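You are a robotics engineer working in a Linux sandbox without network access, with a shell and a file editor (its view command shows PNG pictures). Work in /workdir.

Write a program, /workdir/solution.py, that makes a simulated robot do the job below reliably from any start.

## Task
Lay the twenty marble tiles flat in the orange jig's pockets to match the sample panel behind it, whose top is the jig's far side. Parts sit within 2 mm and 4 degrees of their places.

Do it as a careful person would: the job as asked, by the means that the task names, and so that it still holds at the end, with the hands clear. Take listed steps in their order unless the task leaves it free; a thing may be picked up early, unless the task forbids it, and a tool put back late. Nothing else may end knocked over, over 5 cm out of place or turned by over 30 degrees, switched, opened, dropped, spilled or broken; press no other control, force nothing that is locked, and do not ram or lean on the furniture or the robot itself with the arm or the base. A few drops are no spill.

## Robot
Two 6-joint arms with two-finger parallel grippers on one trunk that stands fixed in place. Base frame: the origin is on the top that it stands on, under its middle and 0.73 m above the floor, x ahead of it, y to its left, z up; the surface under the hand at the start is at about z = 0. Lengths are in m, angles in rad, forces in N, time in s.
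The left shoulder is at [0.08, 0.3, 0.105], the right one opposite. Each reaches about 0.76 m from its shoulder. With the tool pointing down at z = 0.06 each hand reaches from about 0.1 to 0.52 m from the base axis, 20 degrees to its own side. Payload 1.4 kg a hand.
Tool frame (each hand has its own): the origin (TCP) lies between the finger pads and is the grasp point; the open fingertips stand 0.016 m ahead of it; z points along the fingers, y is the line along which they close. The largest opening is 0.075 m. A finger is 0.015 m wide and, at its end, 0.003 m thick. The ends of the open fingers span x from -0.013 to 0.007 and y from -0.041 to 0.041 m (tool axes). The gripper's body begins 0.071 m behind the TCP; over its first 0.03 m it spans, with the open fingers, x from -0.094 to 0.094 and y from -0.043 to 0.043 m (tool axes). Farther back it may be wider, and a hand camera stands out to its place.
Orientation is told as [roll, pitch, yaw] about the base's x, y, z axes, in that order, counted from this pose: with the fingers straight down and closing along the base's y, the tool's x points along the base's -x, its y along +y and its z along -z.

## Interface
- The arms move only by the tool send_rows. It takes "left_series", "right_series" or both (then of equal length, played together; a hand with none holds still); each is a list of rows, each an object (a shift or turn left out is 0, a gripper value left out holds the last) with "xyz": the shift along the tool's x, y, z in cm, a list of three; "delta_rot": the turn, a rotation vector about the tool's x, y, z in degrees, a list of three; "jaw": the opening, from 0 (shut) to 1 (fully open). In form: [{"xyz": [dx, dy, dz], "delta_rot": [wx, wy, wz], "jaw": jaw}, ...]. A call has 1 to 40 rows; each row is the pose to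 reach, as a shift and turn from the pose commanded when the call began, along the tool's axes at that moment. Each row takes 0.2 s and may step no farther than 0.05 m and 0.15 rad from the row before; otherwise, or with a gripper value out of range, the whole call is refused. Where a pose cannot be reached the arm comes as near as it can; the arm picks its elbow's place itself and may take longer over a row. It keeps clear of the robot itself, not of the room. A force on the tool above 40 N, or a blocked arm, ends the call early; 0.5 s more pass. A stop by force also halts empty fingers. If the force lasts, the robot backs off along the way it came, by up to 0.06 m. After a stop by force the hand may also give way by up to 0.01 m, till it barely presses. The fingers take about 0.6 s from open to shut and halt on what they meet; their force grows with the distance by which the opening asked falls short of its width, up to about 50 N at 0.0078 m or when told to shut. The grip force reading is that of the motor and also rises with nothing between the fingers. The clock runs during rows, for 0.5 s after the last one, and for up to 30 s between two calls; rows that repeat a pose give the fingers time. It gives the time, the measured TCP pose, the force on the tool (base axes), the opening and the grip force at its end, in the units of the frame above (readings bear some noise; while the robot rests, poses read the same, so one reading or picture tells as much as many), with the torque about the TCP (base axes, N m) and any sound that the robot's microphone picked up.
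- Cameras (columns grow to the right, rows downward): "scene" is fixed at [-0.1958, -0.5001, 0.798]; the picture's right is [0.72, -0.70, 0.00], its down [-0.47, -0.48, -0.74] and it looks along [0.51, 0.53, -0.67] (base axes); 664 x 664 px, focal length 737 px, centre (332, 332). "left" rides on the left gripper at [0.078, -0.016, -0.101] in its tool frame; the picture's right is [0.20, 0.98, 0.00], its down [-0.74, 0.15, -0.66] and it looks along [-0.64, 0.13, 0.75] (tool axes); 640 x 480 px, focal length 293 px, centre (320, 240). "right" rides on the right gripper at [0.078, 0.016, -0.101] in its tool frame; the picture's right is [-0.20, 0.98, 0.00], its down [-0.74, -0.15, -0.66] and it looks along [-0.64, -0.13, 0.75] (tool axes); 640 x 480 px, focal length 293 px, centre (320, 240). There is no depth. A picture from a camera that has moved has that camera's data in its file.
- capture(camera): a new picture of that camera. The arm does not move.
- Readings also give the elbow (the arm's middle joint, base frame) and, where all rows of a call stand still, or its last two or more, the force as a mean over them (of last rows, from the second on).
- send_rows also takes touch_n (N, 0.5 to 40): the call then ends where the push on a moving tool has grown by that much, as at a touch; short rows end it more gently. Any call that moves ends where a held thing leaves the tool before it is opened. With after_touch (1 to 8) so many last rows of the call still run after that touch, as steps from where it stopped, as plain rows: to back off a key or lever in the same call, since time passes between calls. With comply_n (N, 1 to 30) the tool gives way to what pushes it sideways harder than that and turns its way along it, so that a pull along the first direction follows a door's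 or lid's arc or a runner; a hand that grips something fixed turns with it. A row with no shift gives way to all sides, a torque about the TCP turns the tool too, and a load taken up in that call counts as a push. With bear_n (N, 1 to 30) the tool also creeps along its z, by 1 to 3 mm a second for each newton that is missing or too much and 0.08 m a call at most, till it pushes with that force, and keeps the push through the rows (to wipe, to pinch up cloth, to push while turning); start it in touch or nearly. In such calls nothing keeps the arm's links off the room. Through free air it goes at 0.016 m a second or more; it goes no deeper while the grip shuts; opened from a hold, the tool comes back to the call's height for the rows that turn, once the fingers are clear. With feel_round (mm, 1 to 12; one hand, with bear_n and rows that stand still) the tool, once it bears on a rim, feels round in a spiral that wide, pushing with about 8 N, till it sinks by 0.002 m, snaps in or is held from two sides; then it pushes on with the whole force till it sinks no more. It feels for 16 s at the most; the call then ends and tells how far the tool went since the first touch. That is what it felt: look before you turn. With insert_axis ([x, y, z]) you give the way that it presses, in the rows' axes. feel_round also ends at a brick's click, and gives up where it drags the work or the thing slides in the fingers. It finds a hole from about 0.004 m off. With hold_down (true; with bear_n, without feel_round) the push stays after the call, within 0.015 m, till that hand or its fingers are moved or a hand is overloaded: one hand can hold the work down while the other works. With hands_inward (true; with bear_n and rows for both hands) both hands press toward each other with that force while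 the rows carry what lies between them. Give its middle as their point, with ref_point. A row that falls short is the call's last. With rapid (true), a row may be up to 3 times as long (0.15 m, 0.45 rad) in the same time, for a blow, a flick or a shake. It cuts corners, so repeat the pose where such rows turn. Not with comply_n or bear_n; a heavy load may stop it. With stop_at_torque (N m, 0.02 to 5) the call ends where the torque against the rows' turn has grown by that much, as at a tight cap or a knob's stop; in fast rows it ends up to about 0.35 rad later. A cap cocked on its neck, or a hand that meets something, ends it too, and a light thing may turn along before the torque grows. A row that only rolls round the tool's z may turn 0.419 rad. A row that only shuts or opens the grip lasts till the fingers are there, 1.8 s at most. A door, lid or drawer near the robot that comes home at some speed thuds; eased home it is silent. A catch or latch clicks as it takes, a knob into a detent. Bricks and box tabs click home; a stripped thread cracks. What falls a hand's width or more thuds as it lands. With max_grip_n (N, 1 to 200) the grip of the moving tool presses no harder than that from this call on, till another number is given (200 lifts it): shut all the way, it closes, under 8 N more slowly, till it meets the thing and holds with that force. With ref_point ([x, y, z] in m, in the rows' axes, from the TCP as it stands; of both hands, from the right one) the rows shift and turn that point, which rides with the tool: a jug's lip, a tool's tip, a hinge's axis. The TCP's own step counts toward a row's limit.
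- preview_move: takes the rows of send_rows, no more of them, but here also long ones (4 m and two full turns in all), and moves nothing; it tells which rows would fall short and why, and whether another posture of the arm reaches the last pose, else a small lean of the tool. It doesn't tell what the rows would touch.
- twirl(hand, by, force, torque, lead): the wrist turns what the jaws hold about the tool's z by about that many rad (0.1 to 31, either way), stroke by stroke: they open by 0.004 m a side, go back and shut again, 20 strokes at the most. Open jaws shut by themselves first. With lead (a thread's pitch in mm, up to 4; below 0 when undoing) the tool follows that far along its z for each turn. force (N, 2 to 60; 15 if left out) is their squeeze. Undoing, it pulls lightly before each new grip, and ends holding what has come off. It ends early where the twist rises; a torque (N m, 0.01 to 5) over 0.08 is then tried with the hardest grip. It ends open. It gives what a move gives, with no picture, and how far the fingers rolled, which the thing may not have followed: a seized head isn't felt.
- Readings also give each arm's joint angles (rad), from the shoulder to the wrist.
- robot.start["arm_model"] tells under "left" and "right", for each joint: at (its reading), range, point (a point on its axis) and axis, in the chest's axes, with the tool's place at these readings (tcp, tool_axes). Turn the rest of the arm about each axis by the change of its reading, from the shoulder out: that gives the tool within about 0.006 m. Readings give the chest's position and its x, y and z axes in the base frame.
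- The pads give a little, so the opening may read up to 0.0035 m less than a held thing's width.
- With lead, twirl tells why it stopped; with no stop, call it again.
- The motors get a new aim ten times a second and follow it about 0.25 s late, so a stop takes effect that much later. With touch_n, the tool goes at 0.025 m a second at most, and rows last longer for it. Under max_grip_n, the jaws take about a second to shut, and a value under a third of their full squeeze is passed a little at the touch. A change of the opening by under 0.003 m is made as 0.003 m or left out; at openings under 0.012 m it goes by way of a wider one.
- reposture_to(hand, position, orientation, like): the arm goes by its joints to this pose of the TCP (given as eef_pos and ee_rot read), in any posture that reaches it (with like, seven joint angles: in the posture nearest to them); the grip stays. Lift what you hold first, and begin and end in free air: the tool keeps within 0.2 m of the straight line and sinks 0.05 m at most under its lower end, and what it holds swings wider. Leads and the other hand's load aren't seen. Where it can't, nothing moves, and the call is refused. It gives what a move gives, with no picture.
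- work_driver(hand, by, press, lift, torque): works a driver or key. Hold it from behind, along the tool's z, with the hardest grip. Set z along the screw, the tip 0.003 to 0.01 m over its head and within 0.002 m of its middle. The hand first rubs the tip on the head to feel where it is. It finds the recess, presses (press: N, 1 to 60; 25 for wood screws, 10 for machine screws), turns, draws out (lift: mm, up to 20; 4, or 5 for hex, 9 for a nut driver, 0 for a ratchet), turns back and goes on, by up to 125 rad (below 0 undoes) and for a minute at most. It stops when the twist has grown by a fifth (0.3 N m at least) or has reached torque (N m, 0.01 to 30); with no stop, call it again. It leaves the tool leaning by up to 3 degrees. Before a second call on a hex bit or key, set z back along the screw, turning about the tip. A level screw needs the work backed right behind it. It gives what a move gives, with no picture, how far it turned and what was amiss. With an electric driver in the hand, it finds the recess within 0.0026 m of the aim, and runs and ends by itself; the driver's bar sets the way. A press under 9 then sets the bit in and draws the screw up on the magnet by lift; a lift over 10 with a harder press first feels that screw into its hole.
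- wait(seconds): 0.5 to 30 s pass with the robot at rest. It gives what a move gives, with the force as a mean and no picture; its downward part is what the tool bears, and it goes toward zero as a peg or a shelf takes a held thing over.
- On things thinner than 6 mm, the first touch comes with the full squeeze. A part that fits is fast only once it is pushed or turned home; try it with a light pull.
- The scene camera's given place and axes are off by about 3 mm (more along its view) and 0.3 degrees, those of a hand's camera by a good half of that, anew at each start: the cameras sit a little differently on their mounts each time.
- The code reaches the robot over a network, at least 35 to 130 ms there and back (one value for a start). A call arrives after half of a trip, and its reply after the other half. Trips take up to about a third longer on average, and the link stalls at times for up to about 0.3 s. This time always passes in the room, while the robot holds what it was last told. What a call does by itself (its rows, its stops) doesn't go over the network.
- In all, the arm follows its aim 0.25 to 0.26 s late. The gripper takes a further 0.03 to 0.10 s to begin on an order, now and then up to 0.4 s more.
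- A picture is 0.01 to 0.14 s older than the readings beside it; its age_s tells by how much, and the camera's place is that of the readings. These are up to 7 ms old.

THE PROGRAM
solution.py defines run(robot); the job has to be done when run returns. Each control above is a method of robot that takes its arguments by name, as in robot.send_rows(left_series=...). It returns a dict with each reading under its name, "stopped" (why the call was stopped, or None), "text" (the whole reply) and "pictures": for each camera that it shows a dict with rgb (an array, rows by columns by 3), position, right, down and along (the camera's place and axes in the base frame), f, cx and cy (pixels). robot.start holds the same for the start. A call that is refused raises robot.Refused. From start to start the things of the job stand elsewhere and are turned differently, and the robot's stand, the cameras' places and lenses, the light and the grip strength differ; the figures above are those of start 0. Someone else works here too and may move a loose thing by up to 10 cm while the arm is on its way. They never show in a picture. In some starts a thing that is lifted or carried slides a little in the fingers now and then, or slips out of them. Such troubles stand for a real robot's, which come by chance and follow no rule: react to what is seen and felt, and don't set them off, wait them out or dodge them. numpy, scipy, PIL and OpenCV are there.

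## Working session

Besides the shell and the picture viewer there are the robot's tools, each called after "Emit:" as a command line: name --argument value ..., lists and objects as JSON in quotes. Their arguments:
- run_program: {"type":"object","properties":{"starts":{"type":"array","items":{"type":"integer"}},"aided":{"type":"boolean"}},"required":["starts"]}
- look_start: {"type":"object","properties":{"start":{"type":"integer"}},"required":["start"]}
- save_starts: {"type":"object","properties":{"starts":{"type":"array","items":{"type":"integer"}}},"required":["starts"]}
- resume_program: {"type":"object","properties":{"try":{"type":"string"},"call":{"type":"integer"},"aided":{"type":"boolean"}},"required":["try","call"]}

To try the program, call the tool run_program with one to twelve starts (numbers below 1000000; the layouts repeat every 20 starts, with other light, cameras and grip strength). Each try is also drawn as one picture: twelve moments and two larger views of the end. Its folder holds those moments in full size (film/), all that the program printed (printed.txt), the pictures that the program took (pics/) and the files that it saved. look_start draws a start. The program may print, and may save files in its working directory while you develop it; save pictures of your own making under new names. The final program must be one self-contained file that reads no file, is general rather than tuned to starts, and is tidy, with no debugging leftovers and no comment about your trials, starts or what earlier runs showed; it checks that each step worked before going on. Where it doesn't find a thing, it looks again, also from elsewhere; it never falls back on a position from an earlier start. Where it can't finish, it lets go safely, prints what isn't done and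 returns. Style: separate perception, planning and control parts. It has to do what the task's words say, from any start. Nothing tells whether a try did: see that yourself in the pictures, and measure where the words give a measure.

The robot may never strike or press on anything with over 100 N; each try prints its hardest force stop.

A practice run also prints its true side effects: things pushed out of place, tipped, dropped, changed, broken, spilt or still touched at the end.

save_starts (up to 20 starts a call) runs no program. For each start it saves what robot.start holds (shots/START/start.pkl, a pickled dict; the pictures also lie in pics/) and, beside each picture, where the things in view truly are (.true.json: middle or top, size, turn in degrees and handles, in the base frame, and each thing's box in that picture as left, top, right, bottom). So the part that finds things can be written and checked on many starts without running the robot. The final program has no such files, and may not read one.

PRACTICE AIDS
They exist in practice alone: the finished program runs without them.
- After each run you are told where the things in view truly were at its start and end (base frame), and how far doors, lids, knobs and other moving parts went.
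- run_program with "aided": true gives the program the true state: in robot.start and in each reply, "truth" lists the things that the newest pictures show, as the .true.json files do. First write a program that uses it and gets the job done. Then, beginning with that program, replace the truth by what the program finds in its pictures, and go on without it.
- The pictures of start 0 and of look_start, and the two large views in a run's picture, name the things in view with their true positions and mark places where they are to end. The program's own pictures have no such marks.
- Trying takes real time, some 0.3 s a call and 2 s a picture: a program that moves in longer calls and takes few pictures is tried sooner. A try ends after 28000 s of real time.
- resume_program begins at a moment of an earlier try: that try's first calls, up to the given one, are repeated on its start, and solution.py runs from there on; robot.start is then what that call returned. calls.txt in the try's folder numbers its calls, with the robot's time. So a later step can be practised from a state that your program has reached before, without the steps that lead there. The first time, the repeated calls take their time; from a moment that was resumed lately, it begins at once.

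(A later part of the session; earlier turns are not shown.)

```bash
cd /workdir && cat parts/b_psearch.py parts/b_qjig.py parts/c_calib.py
```

```text
# ---- Weighing many poses at once -----------------------------------------------------

STRETCH = 9 * MM
CHANCE_EDGE = 0.3


@functools.lru_cache
def probes(size):
    """For a box: short stretches of its edges with the two faces that meet there, and spots on its faces with theirs."""
    half, unit = np.array(size) / 2, np.eye(3)
    ticks = [(np.arange(count) + 0.5) / count * 2 - 1 for count in np.round(2 * half / STRETCH)]
    stretches, meeting, spots, normals = [], [], [], []
    for a, b, c in ((0, 1, 2), (1, 2, 0), (2, 0, 1)):
        for first, second, tick in itertools.product((-unit[b], unit[b]), (-unit[c], unit[c]), ticks[a]):
            stretches.append(first + second + np.outer(tick + np.linspace(-0.7, 0.7, 4) / len(ticks[a]), unit[a]))
            meeting.append([first, second])
        for normal, u, v in itertools.product((-unit[a], unit[a]), ticks[b], ticks[c]):
            spots.append(normal + u * unit[b] + v * unit[c])
            normals.append(normal)
    return np.array(stretches) * (half - BEVEL), np.array(meeting), np.array(spots) * half, np.array(normals)


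def evidence(view, tile, poses, others):
    """How much the picture's edges and colours speak for each of these poses of the tile; zero is neutral.

    Also gives what a perfect match of the parts that show would have scored.
    """
    stretches, meeting, spots, normals = probes(tile.size)
    eyes = apply(inverse(poses), view.eye)
    others = [other for other in others if np.linalg.norm(other.xy - tile.xy) < 0.13]

    facing = (np.einsum("gfk,nk->ngf", meeting, eyes) > np.abs(meeting) @ tile.half).any(-1)
    owner, index = np.nonzero(facing)
    points = apply(poses[owner], stretches[index])
    pixels = view.project(points)
    along = pixels[:, -1] - pixels[:, 0]
    length = np.linalg.norm(along, axis=1) + 1e-6
    across, down = (sample(image, pixels).mean(1) for image in view.slopes)
    strength = np.linalg.norm(across * along[:, 1:] - down * along[:, :1], axis=1) / length
    weight = np.minimum(length / 9, 1) * view.is_clear(pixels).all(1) * ~hidden_by(view, points.mean(1), others)
    score, most = (np.bincount(owner, weight * (value - CHANCE_EDGE), len(poses)) for value in (strength, 1))

    slant = (eyes @ normals.T - np.abs(normals) @ tile.half) / np.linalg.norm(eyes, axis=1, keepdims=True)
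    owner, index = np.nonzero(slant > 0.1)
    points = apply(poses[owner], spots[index][:, None])[:, 0]
    weight = 0.3 * slant[owner, index] * view.shows(points, others)
    likeness = sample(view.colours[tile.colour], view.project(points))
    return score + np.bincount(owner, weight * (2 * likeness - 1), len(poses)), most + np.bincount(owner, weight, len(poses))


def best_pose(merit, poses, covariance, rounds=4):
    """The pose of greatest merit, sought in ever smaller random steps from the best of these poses."""
    rng = np.random.default_rng(0)
    merits = merit(poses)
    for scale in 0.6 ** np.arange(rounds):
        leaders = poses[np.argsort(-merits)[:20]]
        steps = rng.multivariate_normal(np.zeros(6), covariance * scale ** 2, (15, len(leaders)))
        poses = np.concatenate([leaders, nudge(leaders, steps).reshape(-1, 4, 4)])
        merits = merit(poses)
    return poses[merits.argmax()], merits.max()


def poses_round(pose, covariance, count):
    steps = np.random.default_rng(0).multivariate_normal(np.zeros(6), covariance, count)
    return nudge(pose, np.r_[np.zeros((1, 6)), steps])


RELIEF_STEP, RELIEF_SIZE = 0.5 * MM, 721


def resting_poses(size, jig, tiles, places):
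    """How a box of this size comes to lie on the bench, the jig and these tiles, when let down at each (x, y, yaw)."""
    middle = places[:, :2].mean(0)

    def cells(points):
        return np.round((points[..., :2] - middle) / RELIEF_STEP + RELIEF_SIZE // 2).astype(np.int32)

    relief = np.zeros((RELIEF_SIZE, RELIEF_SIZE), np.float32)
    cv2.fillConvexPoly(relief, cells(apply(jig, np.insert(PLATE, 2, 0, axis=1))), FLOOR)
    for ends in apply(jig, RIBS.reshape(-1, 3)).reshape(-1, 2, 3):
        cv2.line(relief, *map(tuple, cells(ends).tolist()), RIB_TOP, 1, cv2.LINE_4)
    for tile in sorted(tiles, key=lambda tile: tile.pose[2, 3]):
        cv2.fillConvexPoly(relief, cv2.convexHull(cells(tile.corners())), tile.corners()[:, 2].max())

    corners = np.array([(1, 1), (-1, 1), (-1, -1), (1, -1), (1, 1)]) * size[:2] / 2
    rim = np.concatenate([np.linspace(a, b, int(np.linalg.norm(b - a) / (0.8 * RELIEF_STEP))) for a, b in zip(corners, corners[1:])])
    level = make_pose(turn_z(places[:, 2]), np.insert(places[:, :2], 2, 0, axis=1))
    under = np.clip(cells(apply(level, np.insert(rim, 2, 0, axis=1))), 0, RELIEF_SIZE - 1)
    runs = len(rim) // 5
    heights = relief[under[..., 1], under[..., 0]][:, :5 * runs].reshape(-1, runs, 5).max(2)
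    rim = np.float32(rim[2:5 * runs:5])

    slopes = np.zeros((len(places), 2), np.float32)
    steps = np.float32(list(itertools.product((0, -1, 1, -2, 2), repeat=2)))
    for stride in 0.25 * 0.5 ** np.arange(6, dtype=np.float32):
        lifts = ((heights - slopes @ rim.T)[:, None] - stride * steps @ rim.T).max(2)
        slopes += stride * steps[lifts.argmin(1)]
    tilts = turn(np.c_[np.arctan(slopes[:, 1]), -np.arctan(slopes[:, 0]), np.zeros(len(slopes))])
    return level @ make_pose(tilts, lifts.min(1)[:, None] * [0, 0, 1]) @ make_pose(position=(0, 0, size[2] / 2))


@functools.lru_cache
def ways_to_lie(size):
    """Poses, from its proper one, that a tile can have in or on its pocket; also which of them are seated."""
    pocket = next(pocket for pocket in POCKETS if pocket[2:] == ((2, 1) if size == LONG else (1, 1)))
    proper = pocket_pose(np.eye(4), pocket)
    shifts, yaws = np.array([-3.5, -2.5, -1.7, -0.8, -0.4, 0, 0.4, 0.8, 1.7, 2.5, 3.5]) * MM, np.array([-6, -3, -1.2, 0, 1.2, 3, 6]) * DEG
    places = np.array(list(itertools.product(shifts, shifts, yaws))) + [*proper[:2, 3], 0]
    poses = inverse(proper) @ resting_poses(size, np.eye(4), [], places)
    return poses, poses[:, 2, 3] < 0.5 * MM


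def place_loose(view, guesses, others):
    """The tile near these guesses at it that the picture speaks for most."""
    tile, covariance = guesses[0], flat_spread(3 * MM, 3 * DEG)
    starts = np.concatenate([poses_round(guess.pose, covariance, 150) for guess in guesses])
    pose, _ = best_pose(lambda poses: evidence(view, tile, poses, others)[0], starts, covariance / 9, 3)
    return tile.moved_to(pose, covariance)


def place_held(view, held, slide):
    """Moves a held tile to where the picture has it; its prior goes along if it has plainly slid."""
    expected, covariance = held.prior

    def surprise(poses):
        steps = difference(poses, expected)
        return [0.5 * np.sum(steps @ np.linalg.inv(matrix) * steps, axis=-1) for matrix in (covariance, slide)]

    def merit(poses):
        stayed, slid = surprise(poses)
        return evidence(view, held, poses, [])[0] - 0.5 * np.minimum(stayed, 5 + slid)

    held.pose, _ = best_pose(merit, np.r_[poses_round(expected, covariance, 400), poses_round(expected, slide, 1200)], covariance / 2)
    stayed, slid = surprise(held.pose)
    if stayed > 5 + slid:
        held.prior = held.pose, covariance


def match_of(views, tile, others):
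    """The share of a perfect match that the tile's pose gets in these views."""
    score, most = np.sum([evidence(view, tile, tile.pose[None], others) for view in views], axis=0)[:, 0]
    return score / max(most, 3)


def find_stray(views, colour, spot, reach, jig, others):
    """The tile of this colour near the spot, however it lies or stands, apart from the others; or None."""
    ticks = np.arange(-reach, reach, 1.8 * MM)
    offsets = np.array([offset for offset in itertools.product(ticks, ticks) if np.hypot(*offset) < reach])
    middles = spot[:2] + offsets
    patch = np.array([[x, y, 0] for x in (-4 * MM, 0, 4 * MM) for y in (-4 * MM, 0, 4 * MM)])
    likely = np.zeros(len(middles), bool)
    for height in np.arange(12, 46, 4) * MM:
        pixels = [view.project(np.insert(middles, 2, height, axis=1)[:, None] + patch) for view in views]
        clear = np.array([view.is_clear(spots) for view, spots in zip(views, pixels)])
        alike = np.array([sample(view.colours[colour], spots) for view, spots in zip(views, pixels)])
        likely |= np.sum(alike * clear, axis=(0, 2)) > 0.6 * np.maximum(clear.sum((0, 2)), 9)
    middles = middles[likely]
    if len(middles) == 0:
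        return None
    length, width, thickness = TILE_SIZES[colour]
    found = []
    for size in {(length, width, thickness), (length, thickness, width), (width, thickness, length)}:
        tile = Tile(colour, make_pose(position=[*spot[:2], 0]), None, size)
        near = [other for other in others if np.linalg.norm(other.xy - tile.xy) < reach + 0.07]

        def merit(poses):
            return sum(evidence(view, tile, poses, near)[0] for view in views)

        starts = []
        for yaw in np.arange(0, tile.symmetry, 5 * DEG):
            poses = resting_poses(size, jig, near, np.insert(middles, 2, yaw, axis=1))
            starts.append(poses[np.argsort(-merit(poses))[:10]])
        pose, score = best_pose(merit, np.concatenate(starts), spread(*[1.2 * MM] * 3, 3 * DEG, 3 * DEG, 2 * DEG), 6)
        found.append((score, tile.moved_to(pose, None)))
    tile = max(found, key=lambda entry: entry[0])[1]
    tile.match = match_of(views, tile, others)
    return tile


def match_jig(view, middle, reach, yaws):
    """The jig's pose within reach of middle that best explains the orange plate and its ribs, and a score."""
    step, size = 2 * MM, 171
    orange = cv2.morphologyEx(view.colours["orange"], cv2.MORPH_CLOSE, np.ones((5, 5))) * view.clear
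    grey = np.clip(view.rgb[..., 1], 0, 255).astype(np.uint8)
    ridges = cv2.GaussianBlur(ramp(view.rgb[..., 1] - cv2.medianBlur(grey, 7), 2, 14) * orange, (0, 0), 1.2)
    span = size + 2 * int(reach / step)
    orange, wood = (plan_view(view, image, middle, FLOOR, span, step) for image in (orange, view.colours["wood"] * view.clear))
    ridges = cv2.GaussianBlur(plan_view(view, ridges, middle, RIB_TOP, span, step), (0, 0), 0.8)
    best = None, 0.0
    for yaw in yaws:
        flat = turn_z(yaw)[:2, :2]
        plate = drawn(PLATE @ flat.T, size, step)
        ring = cv2.dilate(plate, np.ones((17, 17))) - plate
        ribs = np.zeros((size, size), np.uint8)
        cv2.polylines(ribs, list(np.round(((RIBS[..., :2] @ flat.T)[..., ::-1] / step + size // 2) * 16).astype(np.int32)),
                      False, 255, 1, cv2.LINE_AA, 4)
        ribs = np.float32(ribs / ribs.sum()) - plate / plate.sum()
        score = (cv2.matchTemplate(orange, (plate - 2 * ring) / plate.sum(), cv2.TM_CCORR)
                 - cv2.matchTemplate(wood, plate / plate.sum(), cv2.TM_CCORR) + 2 * cv2.matchTemplate(ridges, ribs, cv2.TM_CCORR))
        at = np.unravel_index(score.argmax(), score.shape)
        if score[at] > best[1]:
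            best = make_pose(turn_z(yaw), [*(middle + (np.array(at) - len(score) // 2) * step), 0]), score[at]
    return best


def find_jig(view):
    """The jig's pose from a camera whose own pose is trusted, or None; also the share of its ribs that showed."""
    jig, _ = match_jig(view, np.array([0.35, 0.0]), 0.4, np.arange(-45, 45, 3) * DEG)
    if jig is None:
        return None, 0
    trial = copy.copy(view)
    slopes = carried_step(jig[:3, 3], view.eye)
    trial.prior = view.pose, slopes @ flat_spread(4 * MM, 2 * DEG) @ slopes.T
    fit(trial, (4, 3, 2, 1.5), jig)
    jig = view.pose @ inverse(trial.pose) @ jig
    return make_pose(turn_z(yaw_of(jig)), [*jig[:2, 3], 0]), trial.support * (trial.seen > 20)


def cells_of(pocket):
    row, column, rows, columns = pocket
    return np.array([(c + 0.5, r + 0.5) for r in range(row, row + rows) for c in range(column, column + columns)])


def read_panel(view, jig):
    """Each pocket's colour on the sample panel, or None where the panel doesn't show plainly.

    The four small tiles fix the panel's grid in the picture; every cell is then read at several points.
    """
    colours = view.colours
    warm = np.maximum(np.maximum(colours["red"], colours["orange"]), colours["yellow"]) * view.clear
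    _, _, stats, centres = cv2.connectedComponentsWithStats(cv2.morphologyEx((warm > 0.5).astype(np.uint8), cv2.MORPH_CLOSE, np.ones((3, 3))))
    behind = apply(inverse(jig), view.on_plane(centres, TILE_HEIGHT))[:, 0] > PLATE[:, 0].max() + 0.03
    spots = centres[behind & (stats[:, cv2.CC_STAT_AREA] > 40) & (stats[:, cv2.CC_STAT_AREA] < 5000)][:16]
    squares = np.float32([cells_of(pocket)[0] for pocket in POCKETS if pocket[2:] == (1, 1)])
    probes = np.array([[0, 0], [0.25, 0.25], [0.25, -0.25], [-0.25, 0.25], [-0.25, -0.25]])
    upright = make_pose(position=apply(jig, [0.25, 0, 0.1])) @ make_pose(jig[:3, :3])
    best = None, 0.55
    for chosen in itertools.combinations(spots, 4):
        eye = apply(inverse(upright), view.eye)
        rays = np.c_[(np.array(chosen) - view.centre) / view.focal, np.ones(4)] @ (upright[:3, :3].T @ view.pose[:3, :3]).T
        hits = eye - rays * eye[0] / np.maximum(rays[:, :1], 1e-3)
        order = sorted(range(4), key=lambda k: -hits[k, 2])
        order = sorted(order[:2], key=lambda k: -hits[k, 1]) + sorted(order[2:], key=lambda k: -hits[k, 1])
        mapping = cv2.getPerspectiveTransform(squares, np.float32(chosen)[order])
        pattern, worst = [], 1.0
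        for pocket in POCKETS:
            pixels = cv2.perspectiveTransform((cells_of(pocket)[:, None] + probes).reshape(1, -1, 2), mapping)[0]
            shares = {name: sample(colours[name] * view.clear, pixels).mean() for name in ("green", "white", "yellow")}
            if pocket[2:] == (1, 1):
                shares = {"yellow": shares["yellow"], "red": sample(warm, pixels).mean() - shares["yellow"]}
            else:
                del shares["yellow"]
            pattern.append(max(shares, key=shares.get))
            worst = min(worst, shares[pattern[-1]])
            if worst < best[1]:
                break
        else:
            best = dict(zip(POCKETS, pattern)), worst
    return best


def align_with_jig(view, jig):
    """Moves a camera whose pose is only roughly known to where the jig's ribs fit; False if they never do."""
    expected, covariance = view.prior
    starts = np.random.default_rng(0).multivariate_normal(np.zeros(6), covariance / 2, 15)
    for step in [np.zeros(6), *starts]:
        view.pose = nudge(expected, step)
        found, _ = match_jig(view, jig[:2, 3], 0.05, yaw_of(jig) + np.arange(-9, 10, 3) * DEG)
        if found is not None:
            view.pose = jig @ inverse(found) @ view.pose
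            fit(view, (14, 10, 6, 3, 1.5), jig)
            if view.support > 0.8 and view.seen > 80:
                return True
    view.pose, view.covariance = view.prior
    return False

# ---- Where the hands truly are -------------------------------------------------------

class Calibration:
    """A Kalman filter for the error between a hand's read pose and its true one.

    The state holds the joints' offsets, their sag under gravity, offsets of the arm's base and of the
    tool, the play of the first joint, and a local remainder that fades as the arm moves on.
    """

    LOCAL = slice(-6, None)
    LOCAL_SPREAD = spread(1.2 * MM, 1.2 * MM, 1.0 * MM, 0.2 * DEG, 0.2 * DEG, 0.2 * DEG)
    STEP_SPREAD = spread(0.25 * MM, 0.25 * MM, 0.2 * MM, 0.06 * DEG, 0.06 * DEG, 0.06 * DEG)
    PLAY = 0.0022

    def __init__(self, side, read):
        self.side, self.read, self.slack = side, read, 0.0
        self.covariance = spread(*[1.5 * DEG] * 6, 0.04, 0.04, 0.08, 0.08, 8 * MM, 8 * MM, 2 * MM, 0.3 * DEG, 0.3 * DEG, 0.3 * DEG,
                                 *[1.5 * MM] * 3, *[0.5 * DEG] * 3, 0.5, *np.sqrt(np.diag(self.LOCAL_SPREAD)))
        self.state = np.zeros(len(self.covariance))
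        self.state[-7] = 1.0

    def slopes(self, read, slack):
        points, axes, _ = joint_axes(self.side, joint_angles(self.side, read))
        joints = np.c_[np.cross(axes, read[:3, 3] - points), axes].T
        weight = apply(read, WRIST_IN_TOOL * [0.6, 0, 0.6])
        torques = np.sum(axes * np.cross(weight - points, [0, 0, -1]), axis=1)
        return np.c_[joints, (joints * torques)[:, 1:5], carried_step(ARM_BASES[self.side], read[:3, 3]),
                     np.kron(np.eye(2), read[:3, :3]), joints[:, 0] * slack, np.eye(6)]

    def slack_at(self, read):
        swung = joint_angles(self.side, read)[0] - joint_angles(self.side, self.read)[0]
        return np.clip(self.slack - swung, -self.PLAY, self.PLAY)

    def fading(self, read):
        step = difference(read, self.read)
        return np.exp(-np.linalg.norm(step[:3]) / 0.25 - np.linalg.norm(step[3:]) / 2.0)

    def error_at(self, read):
        state = self.state.copy()
        state[self.LOCAL] *= self.fading(read)
        return self.slopes(read, self.slack_at(read)) @ state

    def true_pose(self, read):
        return nudge(read, self.error_at(read))

    def read_pose(self, true):
        """The pose that will be read when the hand truly stands at this one."""
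        read = true
        for _ in range(4):
            read = nudge(true, -self.error_at(read))
        return read

    def joint_offsets(self):
        """About how much larger the joints' angles for a true pose are than their readings will be."""
        angles = np.array([joint_angles(self.side, self.read)[0], 0.6, 1.5, 1.1, 0, 0])
        return joint_angles(self.side, self.true_pose(joint_axes(self.side, angles)[2])) - angles

    def follow(self, read):
        """Takes note that the hand has moved."""
        keep = np.ones(len(self.state))
        keep[self.LOCAL] = self.fading(read)
        self.state *= keep
        self.covariance *= np.outer(keep, keep)
        self.covariance[self.LOCAL, self.LOCAL] += (1 - keep[-1] ** 2) * self.LOCAL_SPREAD + self.STEP_SPREAD
        self.slack, self.read = self.slack_at(read), read

    def expect(self, mount):
        """The camera's likely pose, its covariance and how it depends on the state."""
        tool = self.true_pose(self.read)
        camera = tool @ mount
        slopes = carried_step(tool[:3, 3], camera[:3, 3]) @ self.slopes(self.read, self.slack)
        return camera, slopes @ self.covariance @ slopes.T, slopes

    def learn(self, mount, view):
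        """Takes over the camera pose that a fit has drawn from the expected one and a picture."""
        camera, covariance, slopes = self.expect(mount)
        gain = self.covariance @ slopes.T @ np.linalg.inv(covariance)
        for _ in range(3):
            self.state += gain @ difference(view.pose, self.true_pose(self.read) @ mount)
        self.covariance -= gain @ (covariance - view.covariance) @ gain.T
        self.covariance = (self.covariance + self.covariance.T) / 2
```

```bash
cd /workdir && cat parts/d_bench.py parts/e_plan.py
```

```text
# ---- What is known of the bench ------------------------------------------------------

GROUND_STEP = 5 * MM


def top_points(tile):
    grid = np.linspace(-0.75, 0.75, 5)
    return apply(tile.pose, np.array([[a, b, 1] for a in grid for b in grid]) * tile.half)


def same_place(first, second):
    return np.linalg.norm(first.pose[:3, 3] - second.pose[:3, 3]) < 14 * MM


def pooled_support(bodies):
    """How many edge points of these bodies showed, and what share of them fitted."""
    seen = sum(body.seen for body in bodies)
    return seen, sum(body.seen * body.support for body in bodies) / max(seen, 1)


class LaidTile(Tile):
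    """A tile that was put into a pocket, with what pictures say for each way that it may lie there."""

    def __init__(self, colour, pose):
        super().__init__(colour, pose, flat_spread(0.6 * MM, 1 * DEG))
        poses, self.flat = ways_to_lie(self.size)
        self.ways = pose @ poses
        self.forget()

    def forget(self):
        self.scores, self.most = np.zeros((2, len(self.ways)))

    def weigh(self, view, others):
        score, most = evidence(view, self, self.ways, others)
        self.scores += score
        self.most += most

    @property
    def likeliest(self):
        return self.ways[self.scores.argmax()]

    @property
    def is_missing(self):
        best = self.scores.argmax()
        return self.most[best] > 8 and self.scores[best] < 0.2 * self.most[best]

    @property
    def seating(self):
        """By how much the pictures speak for a tile flat in its pocket against one that hangs on a rib."""
        return self.scores[self.flat].max() - self.scores[~self.flat].max()


class Bench:
    """The jig, the tiles in it, the loose tiles and the ground that has been seen bare."""

    def __init__(self, jig):
        self.jig = jig
        self.fixtures = furniture(jig) + BASE_PLATES
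        self.pattern, self.loose, self.laid = None, [], {}
        x, y = np.meshgrid(np.arange(-0.4, 0.39, GROUND_STEP), np.arange(-0.56, 0.49, GROUND_STEP), indexing="ij")
        self.ground = apply(jig, np.stack([x, y, np.zeros_like(x)], -1))
        self.open = self.is_open(self.ground[..., :2])
        self.bare = np.zeros(x.shape, bool)

    def is_open(self, xy):
        """Whether a loose tile could lie here."""
        points = np.insert(xy, 2, TILE_HEIGHT / 2, axis=-1)
        free = np.min([box.distance(points) for box in self.fixtures], axis=0) > 6 * MM
        near = np.min([np.linalg.norm(xy - base[:2], axis=-1) for base in ARM_BASES.values()], axis=0) < 0.75
        return free & near & (xy[..., 0] > -0.04) & (np.linalg.norm(xy, axis=-1) > 0.065) & ~over_jig(self.jig, xy)

    def tiles(self, apart_from=None):
        return [tile for tile in [*self.loose, *self.laid.values()] if tile is not apart_from]

    def empty_pockets(self):
        return [pocket for pocket in POCKETS if pocket not in self.laid]

    def count(self, colour):
        return sum(tile.colour == colour for tile in self.tiles())

    def lacks(self, colour):
        return self.count(colour) < list(self.pattern.values()).count(colour)

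    def mark_laid(self, pocket):
        self.laid[pocket] = LaidTile(self.pattern[pocket], pocket_pose(self.jig, pocket))

    def add_stray(self, tile):
        """Notes a tile that has fallen; it counts as laid if it lies in or on a pocket that is meant for it."""
        for pocket in self.empty_pockets():
            if self.pattern[pocket] == tile.colour and tile.lies_flat:
                steps = np.abs(difference(tile.alike(tile.pose), pocket_pose(self.jig, pocket)))
                if np.any(np.all(steps < [4.5 * MM, 4.5 * MM, 3.5 * MM, 15 * DEG, 15 * DEG, 7 * DEG], axis=1)):
                    self.mark_laid(pocket)
                    return pocket
        self.loose.append(tile)
        return None

    # ---- Taking in a picture

    def study(self, view, held=None):
        """Fits the camera, the held tile and all else in view to a picture, and notes what it showed.

        Returns the loose tiles that it measured, or None if the picture can't be squared with the jig.
        """
        laid, carried = [tile for tile in self.laid.values() if view.is_near(tile.xy)], [held] if held else []
        for radii in ((6, 4, 2.5), (14, 10, 6, 4, 2.5)):
            if held:
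                held.pose = view.prior[0] @ inverse(view.pose) @ held.pose
            for body in [view] + laid:
                body.pose = body.prior[0]
            fit(view, radii, self.jig, laid, held, self.loose, rigid=True)
            tiles = self.tiles_in(view, carried)
            unseen = [known for known in self.loose if not any(same_place(known, tile) for tile in tiles)]
            fit(view, (2.5, 1.5, 1.5), self.jig, tiles + laid, held, unseen)
            seen, support = pooled_support([view] + laid)
            if seen < 80 or support > 0.7:
                break
        for tile in laid:
            tile.pose = tile.prior[0]
        if seen >= 80 and support < 0.5:
            return None
        for tile in tiles + carried:
            tile.match = match_of([view], tile, [other for other in tiles + laid + carried if other is not tile])
        measured = [tile for tile in tiles if tile.seen >= 10 and tile.match > 0.2 and tile.support + tile.match > 1.0
                    and view.shows(top_points(tile), carried).mean() > 0.6]
        self.note_tiles(view, measured, carried)
        self.note_ground(view, carried)
        return measured

    def tiles_in(self, view, carried):
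        """The loose tiles that may be in the picture: the known ones, and any that their colour gives away."""
        known = [tile for tile in self.loose if view.is_near(tile.xy) and view.shows(top_points(tile), carried).mean() > 0.5]
        odd = [tile for tile in self.loose if tile.pose[2, 3] > TILE_HEIGHT / 2 + MM]
        groups = [[tile] for tile in known]
        for tile in find_tiles(view, self.is_open, [*self.laid.values(), *odd, *carried]):
            group = next((group for group in groups if group[0].colour == tile.colour and same_place(group[0], tile)), None)
            if group:
                group.append(tile)
            elif tile.match > 0.6:
                groups.append([tile])
        return [place_loose(view, group, [other for other in self.tiles() + carried if not same_place(other, group[0])])
                for group in groups]

    def note_tiles(self, view, measured, carried):
        def is_gone(tile):
            shown = top_points(tile)[view.shows(top_points(tile), carried)]
            return view.is_near(tile.xy) and len(shown) > 15 and sample(view.colours["wood"], view.project(shown)).mean() > 0.7

        self.loose = [known for known in self.loose if not is_gone(known)]
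        for tile in sorted(measured, key=lambda tile: tile.match):
            self.loose = [known for known in self.loose if tile.distance(known.pose[:3, 3]) > 5 * MM] + [tile]

    def note_ground(self, view, carried):
        cells = self.open & ~self.bare & view.is_near(self.ground[..., :2])
        points = self.ground[cells]
        self.bare[cells] = view.shows(points, self.loose + carried) & (sample(view.colours["wood"], view.project(points)) > 0.5)

    # ---- Room on the bench

    def room_on(self, cells, margin):
        """For each cell of the ground, how far it is inside these cells, less the loose tiles and a margin round them."""
        for tile in self.loose:
            cells = cells & (tile.distance(self.ground) > margin)
        return cv2.distanceTransform(np.pad(cells, 1).astype(np.uint8), cv2.DIST_L2, 5)[1:-1, 1:-1] * GROUND_STEP

    def free_spots(self):
        """Places where a tile can be put down, and the room that each has."""
        room = self.room_on(self.bare, 3 * MM)[::4, ::4]
        return self.ground[::4, ::4][room > 38 * MM], room[room > 38 * MM]

    def unseen_spot(self, visited):
        """The most promising place where a tile could lie unseen, or None."""
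        room = self.room_on(self.open & ~self.bare, 8 * MM)
        for spot in visited:
            room[np.linalg.norm(self.ground - spot, axis=-1) < 0.05] = 0
        spots, room = self.ground[room > 11 * MM], room[room > 11 * MM]
        if len(spots) == 0:
            return None
        return spots[np.argmin(np.linalg.norm(spots - self.jig[:3, 3], axis=1) - 4 * np.minimum(room, 0.04))]


# ======================================================================================
# Planning
# ======================================================================================

POCKET_DEPTH = 3.6 * MM
FINGER_ROOM = 7 * MM
RELAY_COST = 5.0
POCKET_TILTS = np.arange(-20, 21, 5) * DEG
RELAY_TILTS = np.arange(-35, 36, 5) * DEG

Move = namedtuple("Move", "side tile grasp pocket direct")


def grasp_poses(tilts, depths):
    """Tool poses in a tile's frame, by quarter turn and tilt, with the fingertips so deep under its top."""
    rotation = turn_z(np.arange(4)[:, None] * np.pi / 2) @ turn_y(tilts) @ TOOL_DOWN
    return make_pose(rotation, np.multiply.outer(TILE_HEIGHT / 2 - depths, [0, 0, 1]) - rotation @ [0, 0, TIP])


# A tile that goes into the jig is held by its top rim, so that the fingers stay above its neighbours.
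POCKET_GRASPS = grasp_poses(POCKET_TILTS, POCKET_DEPTH)
RELAY_GRASPS = grasp_poses(RELAY_TILTS, 11 * MM - TIP_HALF_WIDTH * np.abs(np.sin(RELAY_TILTS)))


def grip_width(tile, grasp):
    return 2 * np.abs(grasp[:3, 1]) @ tile.half


def penalty(value, least, ample):
    """Nothing for an ample value, rising to two at the least one, and endless below that."""
    return np.where(value < least, np.inf, 2 * np.clip((ample - value) / (ample - least), 0, 1) ** 2)


def lowest(poses, points):
    return apply(poses, points)[..., 2].min(-1)


def folded_pose(side, swing, radius=0.22, height=0.13):
    """A pose with the arm drawn in and swung to this angle."""
    return make_pose(turn_z(swing), ARM_BASES[side] * [1, 1, 0]) @ make_pose(TOOL_DOWN, (radius, 0, height))


class Planner:
    """Chooses moves, grasps, viewpoints and routes. Costs are endless for what can't be done."""

    def __init__(self, bench, hands):
        self.bench, self.hands = bench, hands
        self.shunned = []
        self.parking = {side: self.parking_pose(side) for side in SIDES}

    # ---- Costs of poses

    def body_gap(self, side, poses, other):
        """How far the arm stays from the fixtures, the mast, itself and the other arm at its pose."""
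        arm = arm_spheres(side, poses)
        moving, hand = arm[..., MOVING_SPHERES, :], arm[..., HAND_SPHERES, :]
        gaps = [(box.distance(moving[..., :3]) - moving[..., 3]).min(-1) for box in self.bench.fixtures]
        gaps += [sphere_gap(moving, MAST), sphere_gap(hand, arm[..., UPPER_ARM_SPHERES, :]) + 5 * MM,
                 sphere_gap(moving, arm_spheres(other_side(side), other)) - 15 * MM,
                 (hand[..., 2] - hand[..., 3]).min(-1) - TILE_HEIGHT + 5 * MM]
        return np.min(gaps, axis=0)

    def reach_cost(self, side, poses):
        angles = joint_angles(side, poses) - self.hands[side].calibration.joint_offsets()
        return penalty(joint_margin(angles), 0.04, 0.2)

    def pose_cost(self, side, poses):
        cost = self.reach_cost(side, poses)
        within = np.isfinite(cost)
        if within.any():
            cost[within] += penalty(self.body_gap(side, poses[within], self.parking[other_side(side)]), 5 * MM, 30 * MM)
        for pose in (pose for whose, pose in self.shunned if whose == side):
            cost += 6 * np.exp(-np.sum(((poses - pose)[..., :3, :] / [0.4, 0.4, 0.4, 0.04]) ** 2, axis=(-1, -2)))
        return cost

    def work_cost(self, side, poses, rough=False):
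        """The cost of coming straight down to these poses; a rough one heeds the joints alone."""
        cost = self.reach_cost if rough else self.pose_cost
        tilts = np.arccos(np.clip(-poses[..., 2, 2], -1, 1))
        return np.maximum(cost(side, poses), cost(side, raised(poses, 0.03))) + (tilts / (17 * DEG)) ** 2

    def finger_cost(self, tile, grasps):
        """The cost of the open fingers' nearness to other things, for grasps by quarter turn and tilt."""
        solids = [other for other in self.bench.loose + list(self.bench.laid.values())
                  if other is not tile and np.linalg.norm(other.xy - tile.xy) < 0.12]
        solids += self.bench.fixtures + jig_boxes(self.bench.jig)
        points = np.array([apply(tile.pose @ turned, finger_points(grip_width(tile, turned[0]) + 2 * FINGER_ROOM)) for turned in grasps])
        return penalty(np.min([box.distance(points).min(-1) for box in solids], axis=0), 0.5 * MM, 5 * MM)

    def pocket_cost(self, side, pocket):
        """The cost of laying this pocket's tile, for each of the pocket grasps."""
        tile = Tile(self.bench.pattern[pocket], pocket_pose(self.bench.jig, pocket))
        return self.work_cost(side, tile.alike(tile.pose)[:, None, None] @ POCKET_GRASPS).min(0)

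    # ---- Moves

    def next_move(self, active):
        """The best move that brings a known tile toward an empty pocket, or None."""
        moves = []
        for colour in TILE_SIZES:
            tiles = [tile for tile in self.bench.loose if tile.colour == colour]
            pockets = [pocket for pocket in self.bench.empty_pockets() if self.bench.pattern[pocket] == colour]
            if tiles and pockets:
                laying = {pocket: np.array([self.pocket_cost(side, pocket) for side in SIDES]) for pocket in pockets}
                table = [self.moves_of(tile, laying) for tile in tiles]
                chosen = linear_sum_assignment(np.minimum([[cost for cost, _ in row] for row in table], 1e3))
                moves += [table[row][column] for row, column in zip(*chosen) if np.isfinite(table[row][column][0])]
        return min(moves, key=lambda entry: entry[0] + 1.5 * (entry[1].side != active), default=(0, None))[1]

    def moves_of(self, tile, laying):
        """For each pocket, the cost of the best move of this tile toward it, and that move."""
        shallow, deep = (np.array([self.work_cost(side, tile.pose @ grasps) for side in SIDES]) + self.finger_cost(tile, grasps)
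                         for grasps in (POCKET_GRASPS, RELAY_GRASPS))
        moves = []
        for pocket, costs in laying.items():
            direct = shallow + costs
            relay = deep + RELAY_COST + np.minimum(costs.min((1, 2), keepdims=True), 1) + costs.min()
            cost, grasps = (direct, POCKET_GRASPS) if direct.min() < relay.min() else (relay, RELAY_GRASPS)
            side, quarter, tilt = np.unravel_index(cost.argmin(), cost.shape)
            way = np.linalg.norm(tile.xy - pocket_pose(self.bench.jig, pocket)[:2, 3])
            moves.append((cost.min() + 3 * way ** 2, Move(SIDES[side], tile, grasps[quarter, tilt], pocket, cost is direct)))
        return moves

    def pocket_place(self, hand, pocket):
        """The pose in the pocket at which the held tile can best be laid, or None."""
        places = hand.load.alike(pocket_pose(self.bench.jig, pocket))
        poses = places @ inverse(hand.load.pose)
        cost = self.work_cost(hand.side, poses)
        cost[lowest(poses, finger_points(hand.opening)) < LAID_TOP - 8 * MM] = np.inf
        return places[cost.argmin()] if cost.min() < 6 + RELAY_COST else None

    def ground_place(self, hand, pocket):
        """The pose on free ground from which the held tile can best go on to the pocket, or None."""
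        spots, room = self.bench.free_spots()
        yaws = np.arange(0, 360, 20) * DEG
        places = make_pose(turn_z(yaws), spots[:, None] + [0, 0, TILE_HEIGHT / 2]).reshape(-1, 4, 4)
        cost = penalty(room, 35 * MM, 55 * MM) + 8 * np.sum((spots - pocket_pose(self.bench.jig, pocket)[:3, 3]) ** 2, axis=1)
        cost = np.repeat(cost, len(yaws))
        laying = {side: self.pocket_cost(side, pocket) for side in SIDES}
        for rough in (True, False):
            total = cost + self.work_cost(hand.side, places @ inverse(hand.load.pose), rough)
            places, cost, total = (values[np.isfinite(total)] for values in (places, cost, total))
            if len(places) == 0:
                return None
            picks = {side: self.work_cost(side, places[:, None, None] @ POCKET_GRASPS, rough) for side in SIDES}
            total += np.min([picks[side] + np.minimum(laying[side], 3 * RELAY_COST) for side in SIDES], axis=(0, 2, 3)).clip(0, 30)
            best = np.argsort(total)[:300]
            places, cost = places[best], cost[best]
        return places[0]

    # ---- Where to stand and look

    def parking_pose(self, side):
        poses = folded_pose(side, OUTWARD[side] * np.arange(70, -21, -10) * DEG)
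        gaps = self.body_gap(side, poses, folded_pose(other_side(side), 0.0))
        return poses[np.argmax(np.minimum(gaps, 40 * MM))]

    def viewpoint(self, sides, target, distance, direction=(0, 0, -1), tried=()):
        """A side and a tool pose whose camera sees the target, along direction and unlike the tried views; or None."""
        rotations = (turn_z(np.arange(0, 360, 15)[:, None] * DEG) @ turn_y(np.arange(-60, 21, 10) * DEG) @ TOOL_DOWN).reshape(-1, 3, 3)
        best = np.inf, None
        for side, stretch in itertools.product(sides, (1, 1.25, 1.5)):
            hand = self.hands[side]
            ray = hand.mount[:3, :3] @ turn_x(17 * DEG)[:, 2]
            poses = make_pose(rotations, target - rotations @ (hand.mount[:3, 3] + stretch * distance * ray))
            cost = self.pose_cost(side, poses) + 4 * (1 - rotations @ ray @ direction) + 2 * (stretch - 1)
            cost += penalty(lowest(poses, finger_points(MAX_OPENING)) - self.carry_height(), 0, 5 * MM)
            cost += np.linalg.norm(poses[:, :3, 3] - hand.pose[:3, 3], axis=1)
            for eye in tried:
                cost += 3 * np.exp(-np.sum((apply(poses, hand.mount[:3, 3]) - eye) ** 2, axis=1) / (0.5 * distance) ** 2)
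            if cost.min() < best[0]:
                best = cost.min(), (side, poses[cost.argmin()])
        return best[1]

    # ---- Routes

    def carry_height(self):
        return max([LAID_TOP] + [tile.corners()[:, 2].max() for tile in self.bench.loose]) + 14 * MM

    def hover(self, hand, pose):
        """The pose raised, if need be, till fingers and load clear all tiles."""
        return raised(pose, max(self.carry_height() - lowest(pose, hand.outline()), 0))

    def route(self, hand, goal):
        """Poses that lead to the goal by way of the joints, clear of everything; None if there is no such way."""
        side, outline = hand.side, hand.outline()
        start, end = joint_angles(side, hand.pose), joint_angles(side, goal)
        ways = [[start, end]]
        for radius, height in ((0.3, 0.07), (0.22, 0.1), (0.3, 0.18)):
            def drawn_in(swing, twist):
                return np.r_[joint_angles(side, folded_pose(side, swing, radius, height))[:5], twist]
            ways += [[start, drawn_in(*(start + end)[[0, 5]] / 2), end], [start, drawn_in(*start[[0, 5]]), end],
                     [start, drawn_in(*end[[0, 5]]), end], [start, drawn_in(*start[[0, 5]]), drawn_in(*end[[0, 5]]), end]]
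        best = 0.0, None
        for way in ways:
            poses = joint_axes(side, np.concatenate([np.linspace(a, b, 30) for a, b in zip(way, way[1:])]))[2]
            heights = lowest(poses, outline)
            level = np.linspace(heights[0], heights[-1], len(poses))
            poses = raised(poses, (level if len(way) == 2 else np.maximum(level, heights)) - heights)
            gaps = np.min([self.body_gap(side, poses, self.hands[other_side(side)].pose)]
                          + [box.distance(apply(poses, outline)).min(-1) for box in self.bench.fixtures], axis=0)
            wanted = np.clip(min(gaps[0], gaps[-1]) - 2 * MM, -0.02, 0.025)
            if gaps.min() >= wanted:
                return poses
            if gaps.min() > best[0]:
                best = gaps.min(), poses
        return best[1]
```

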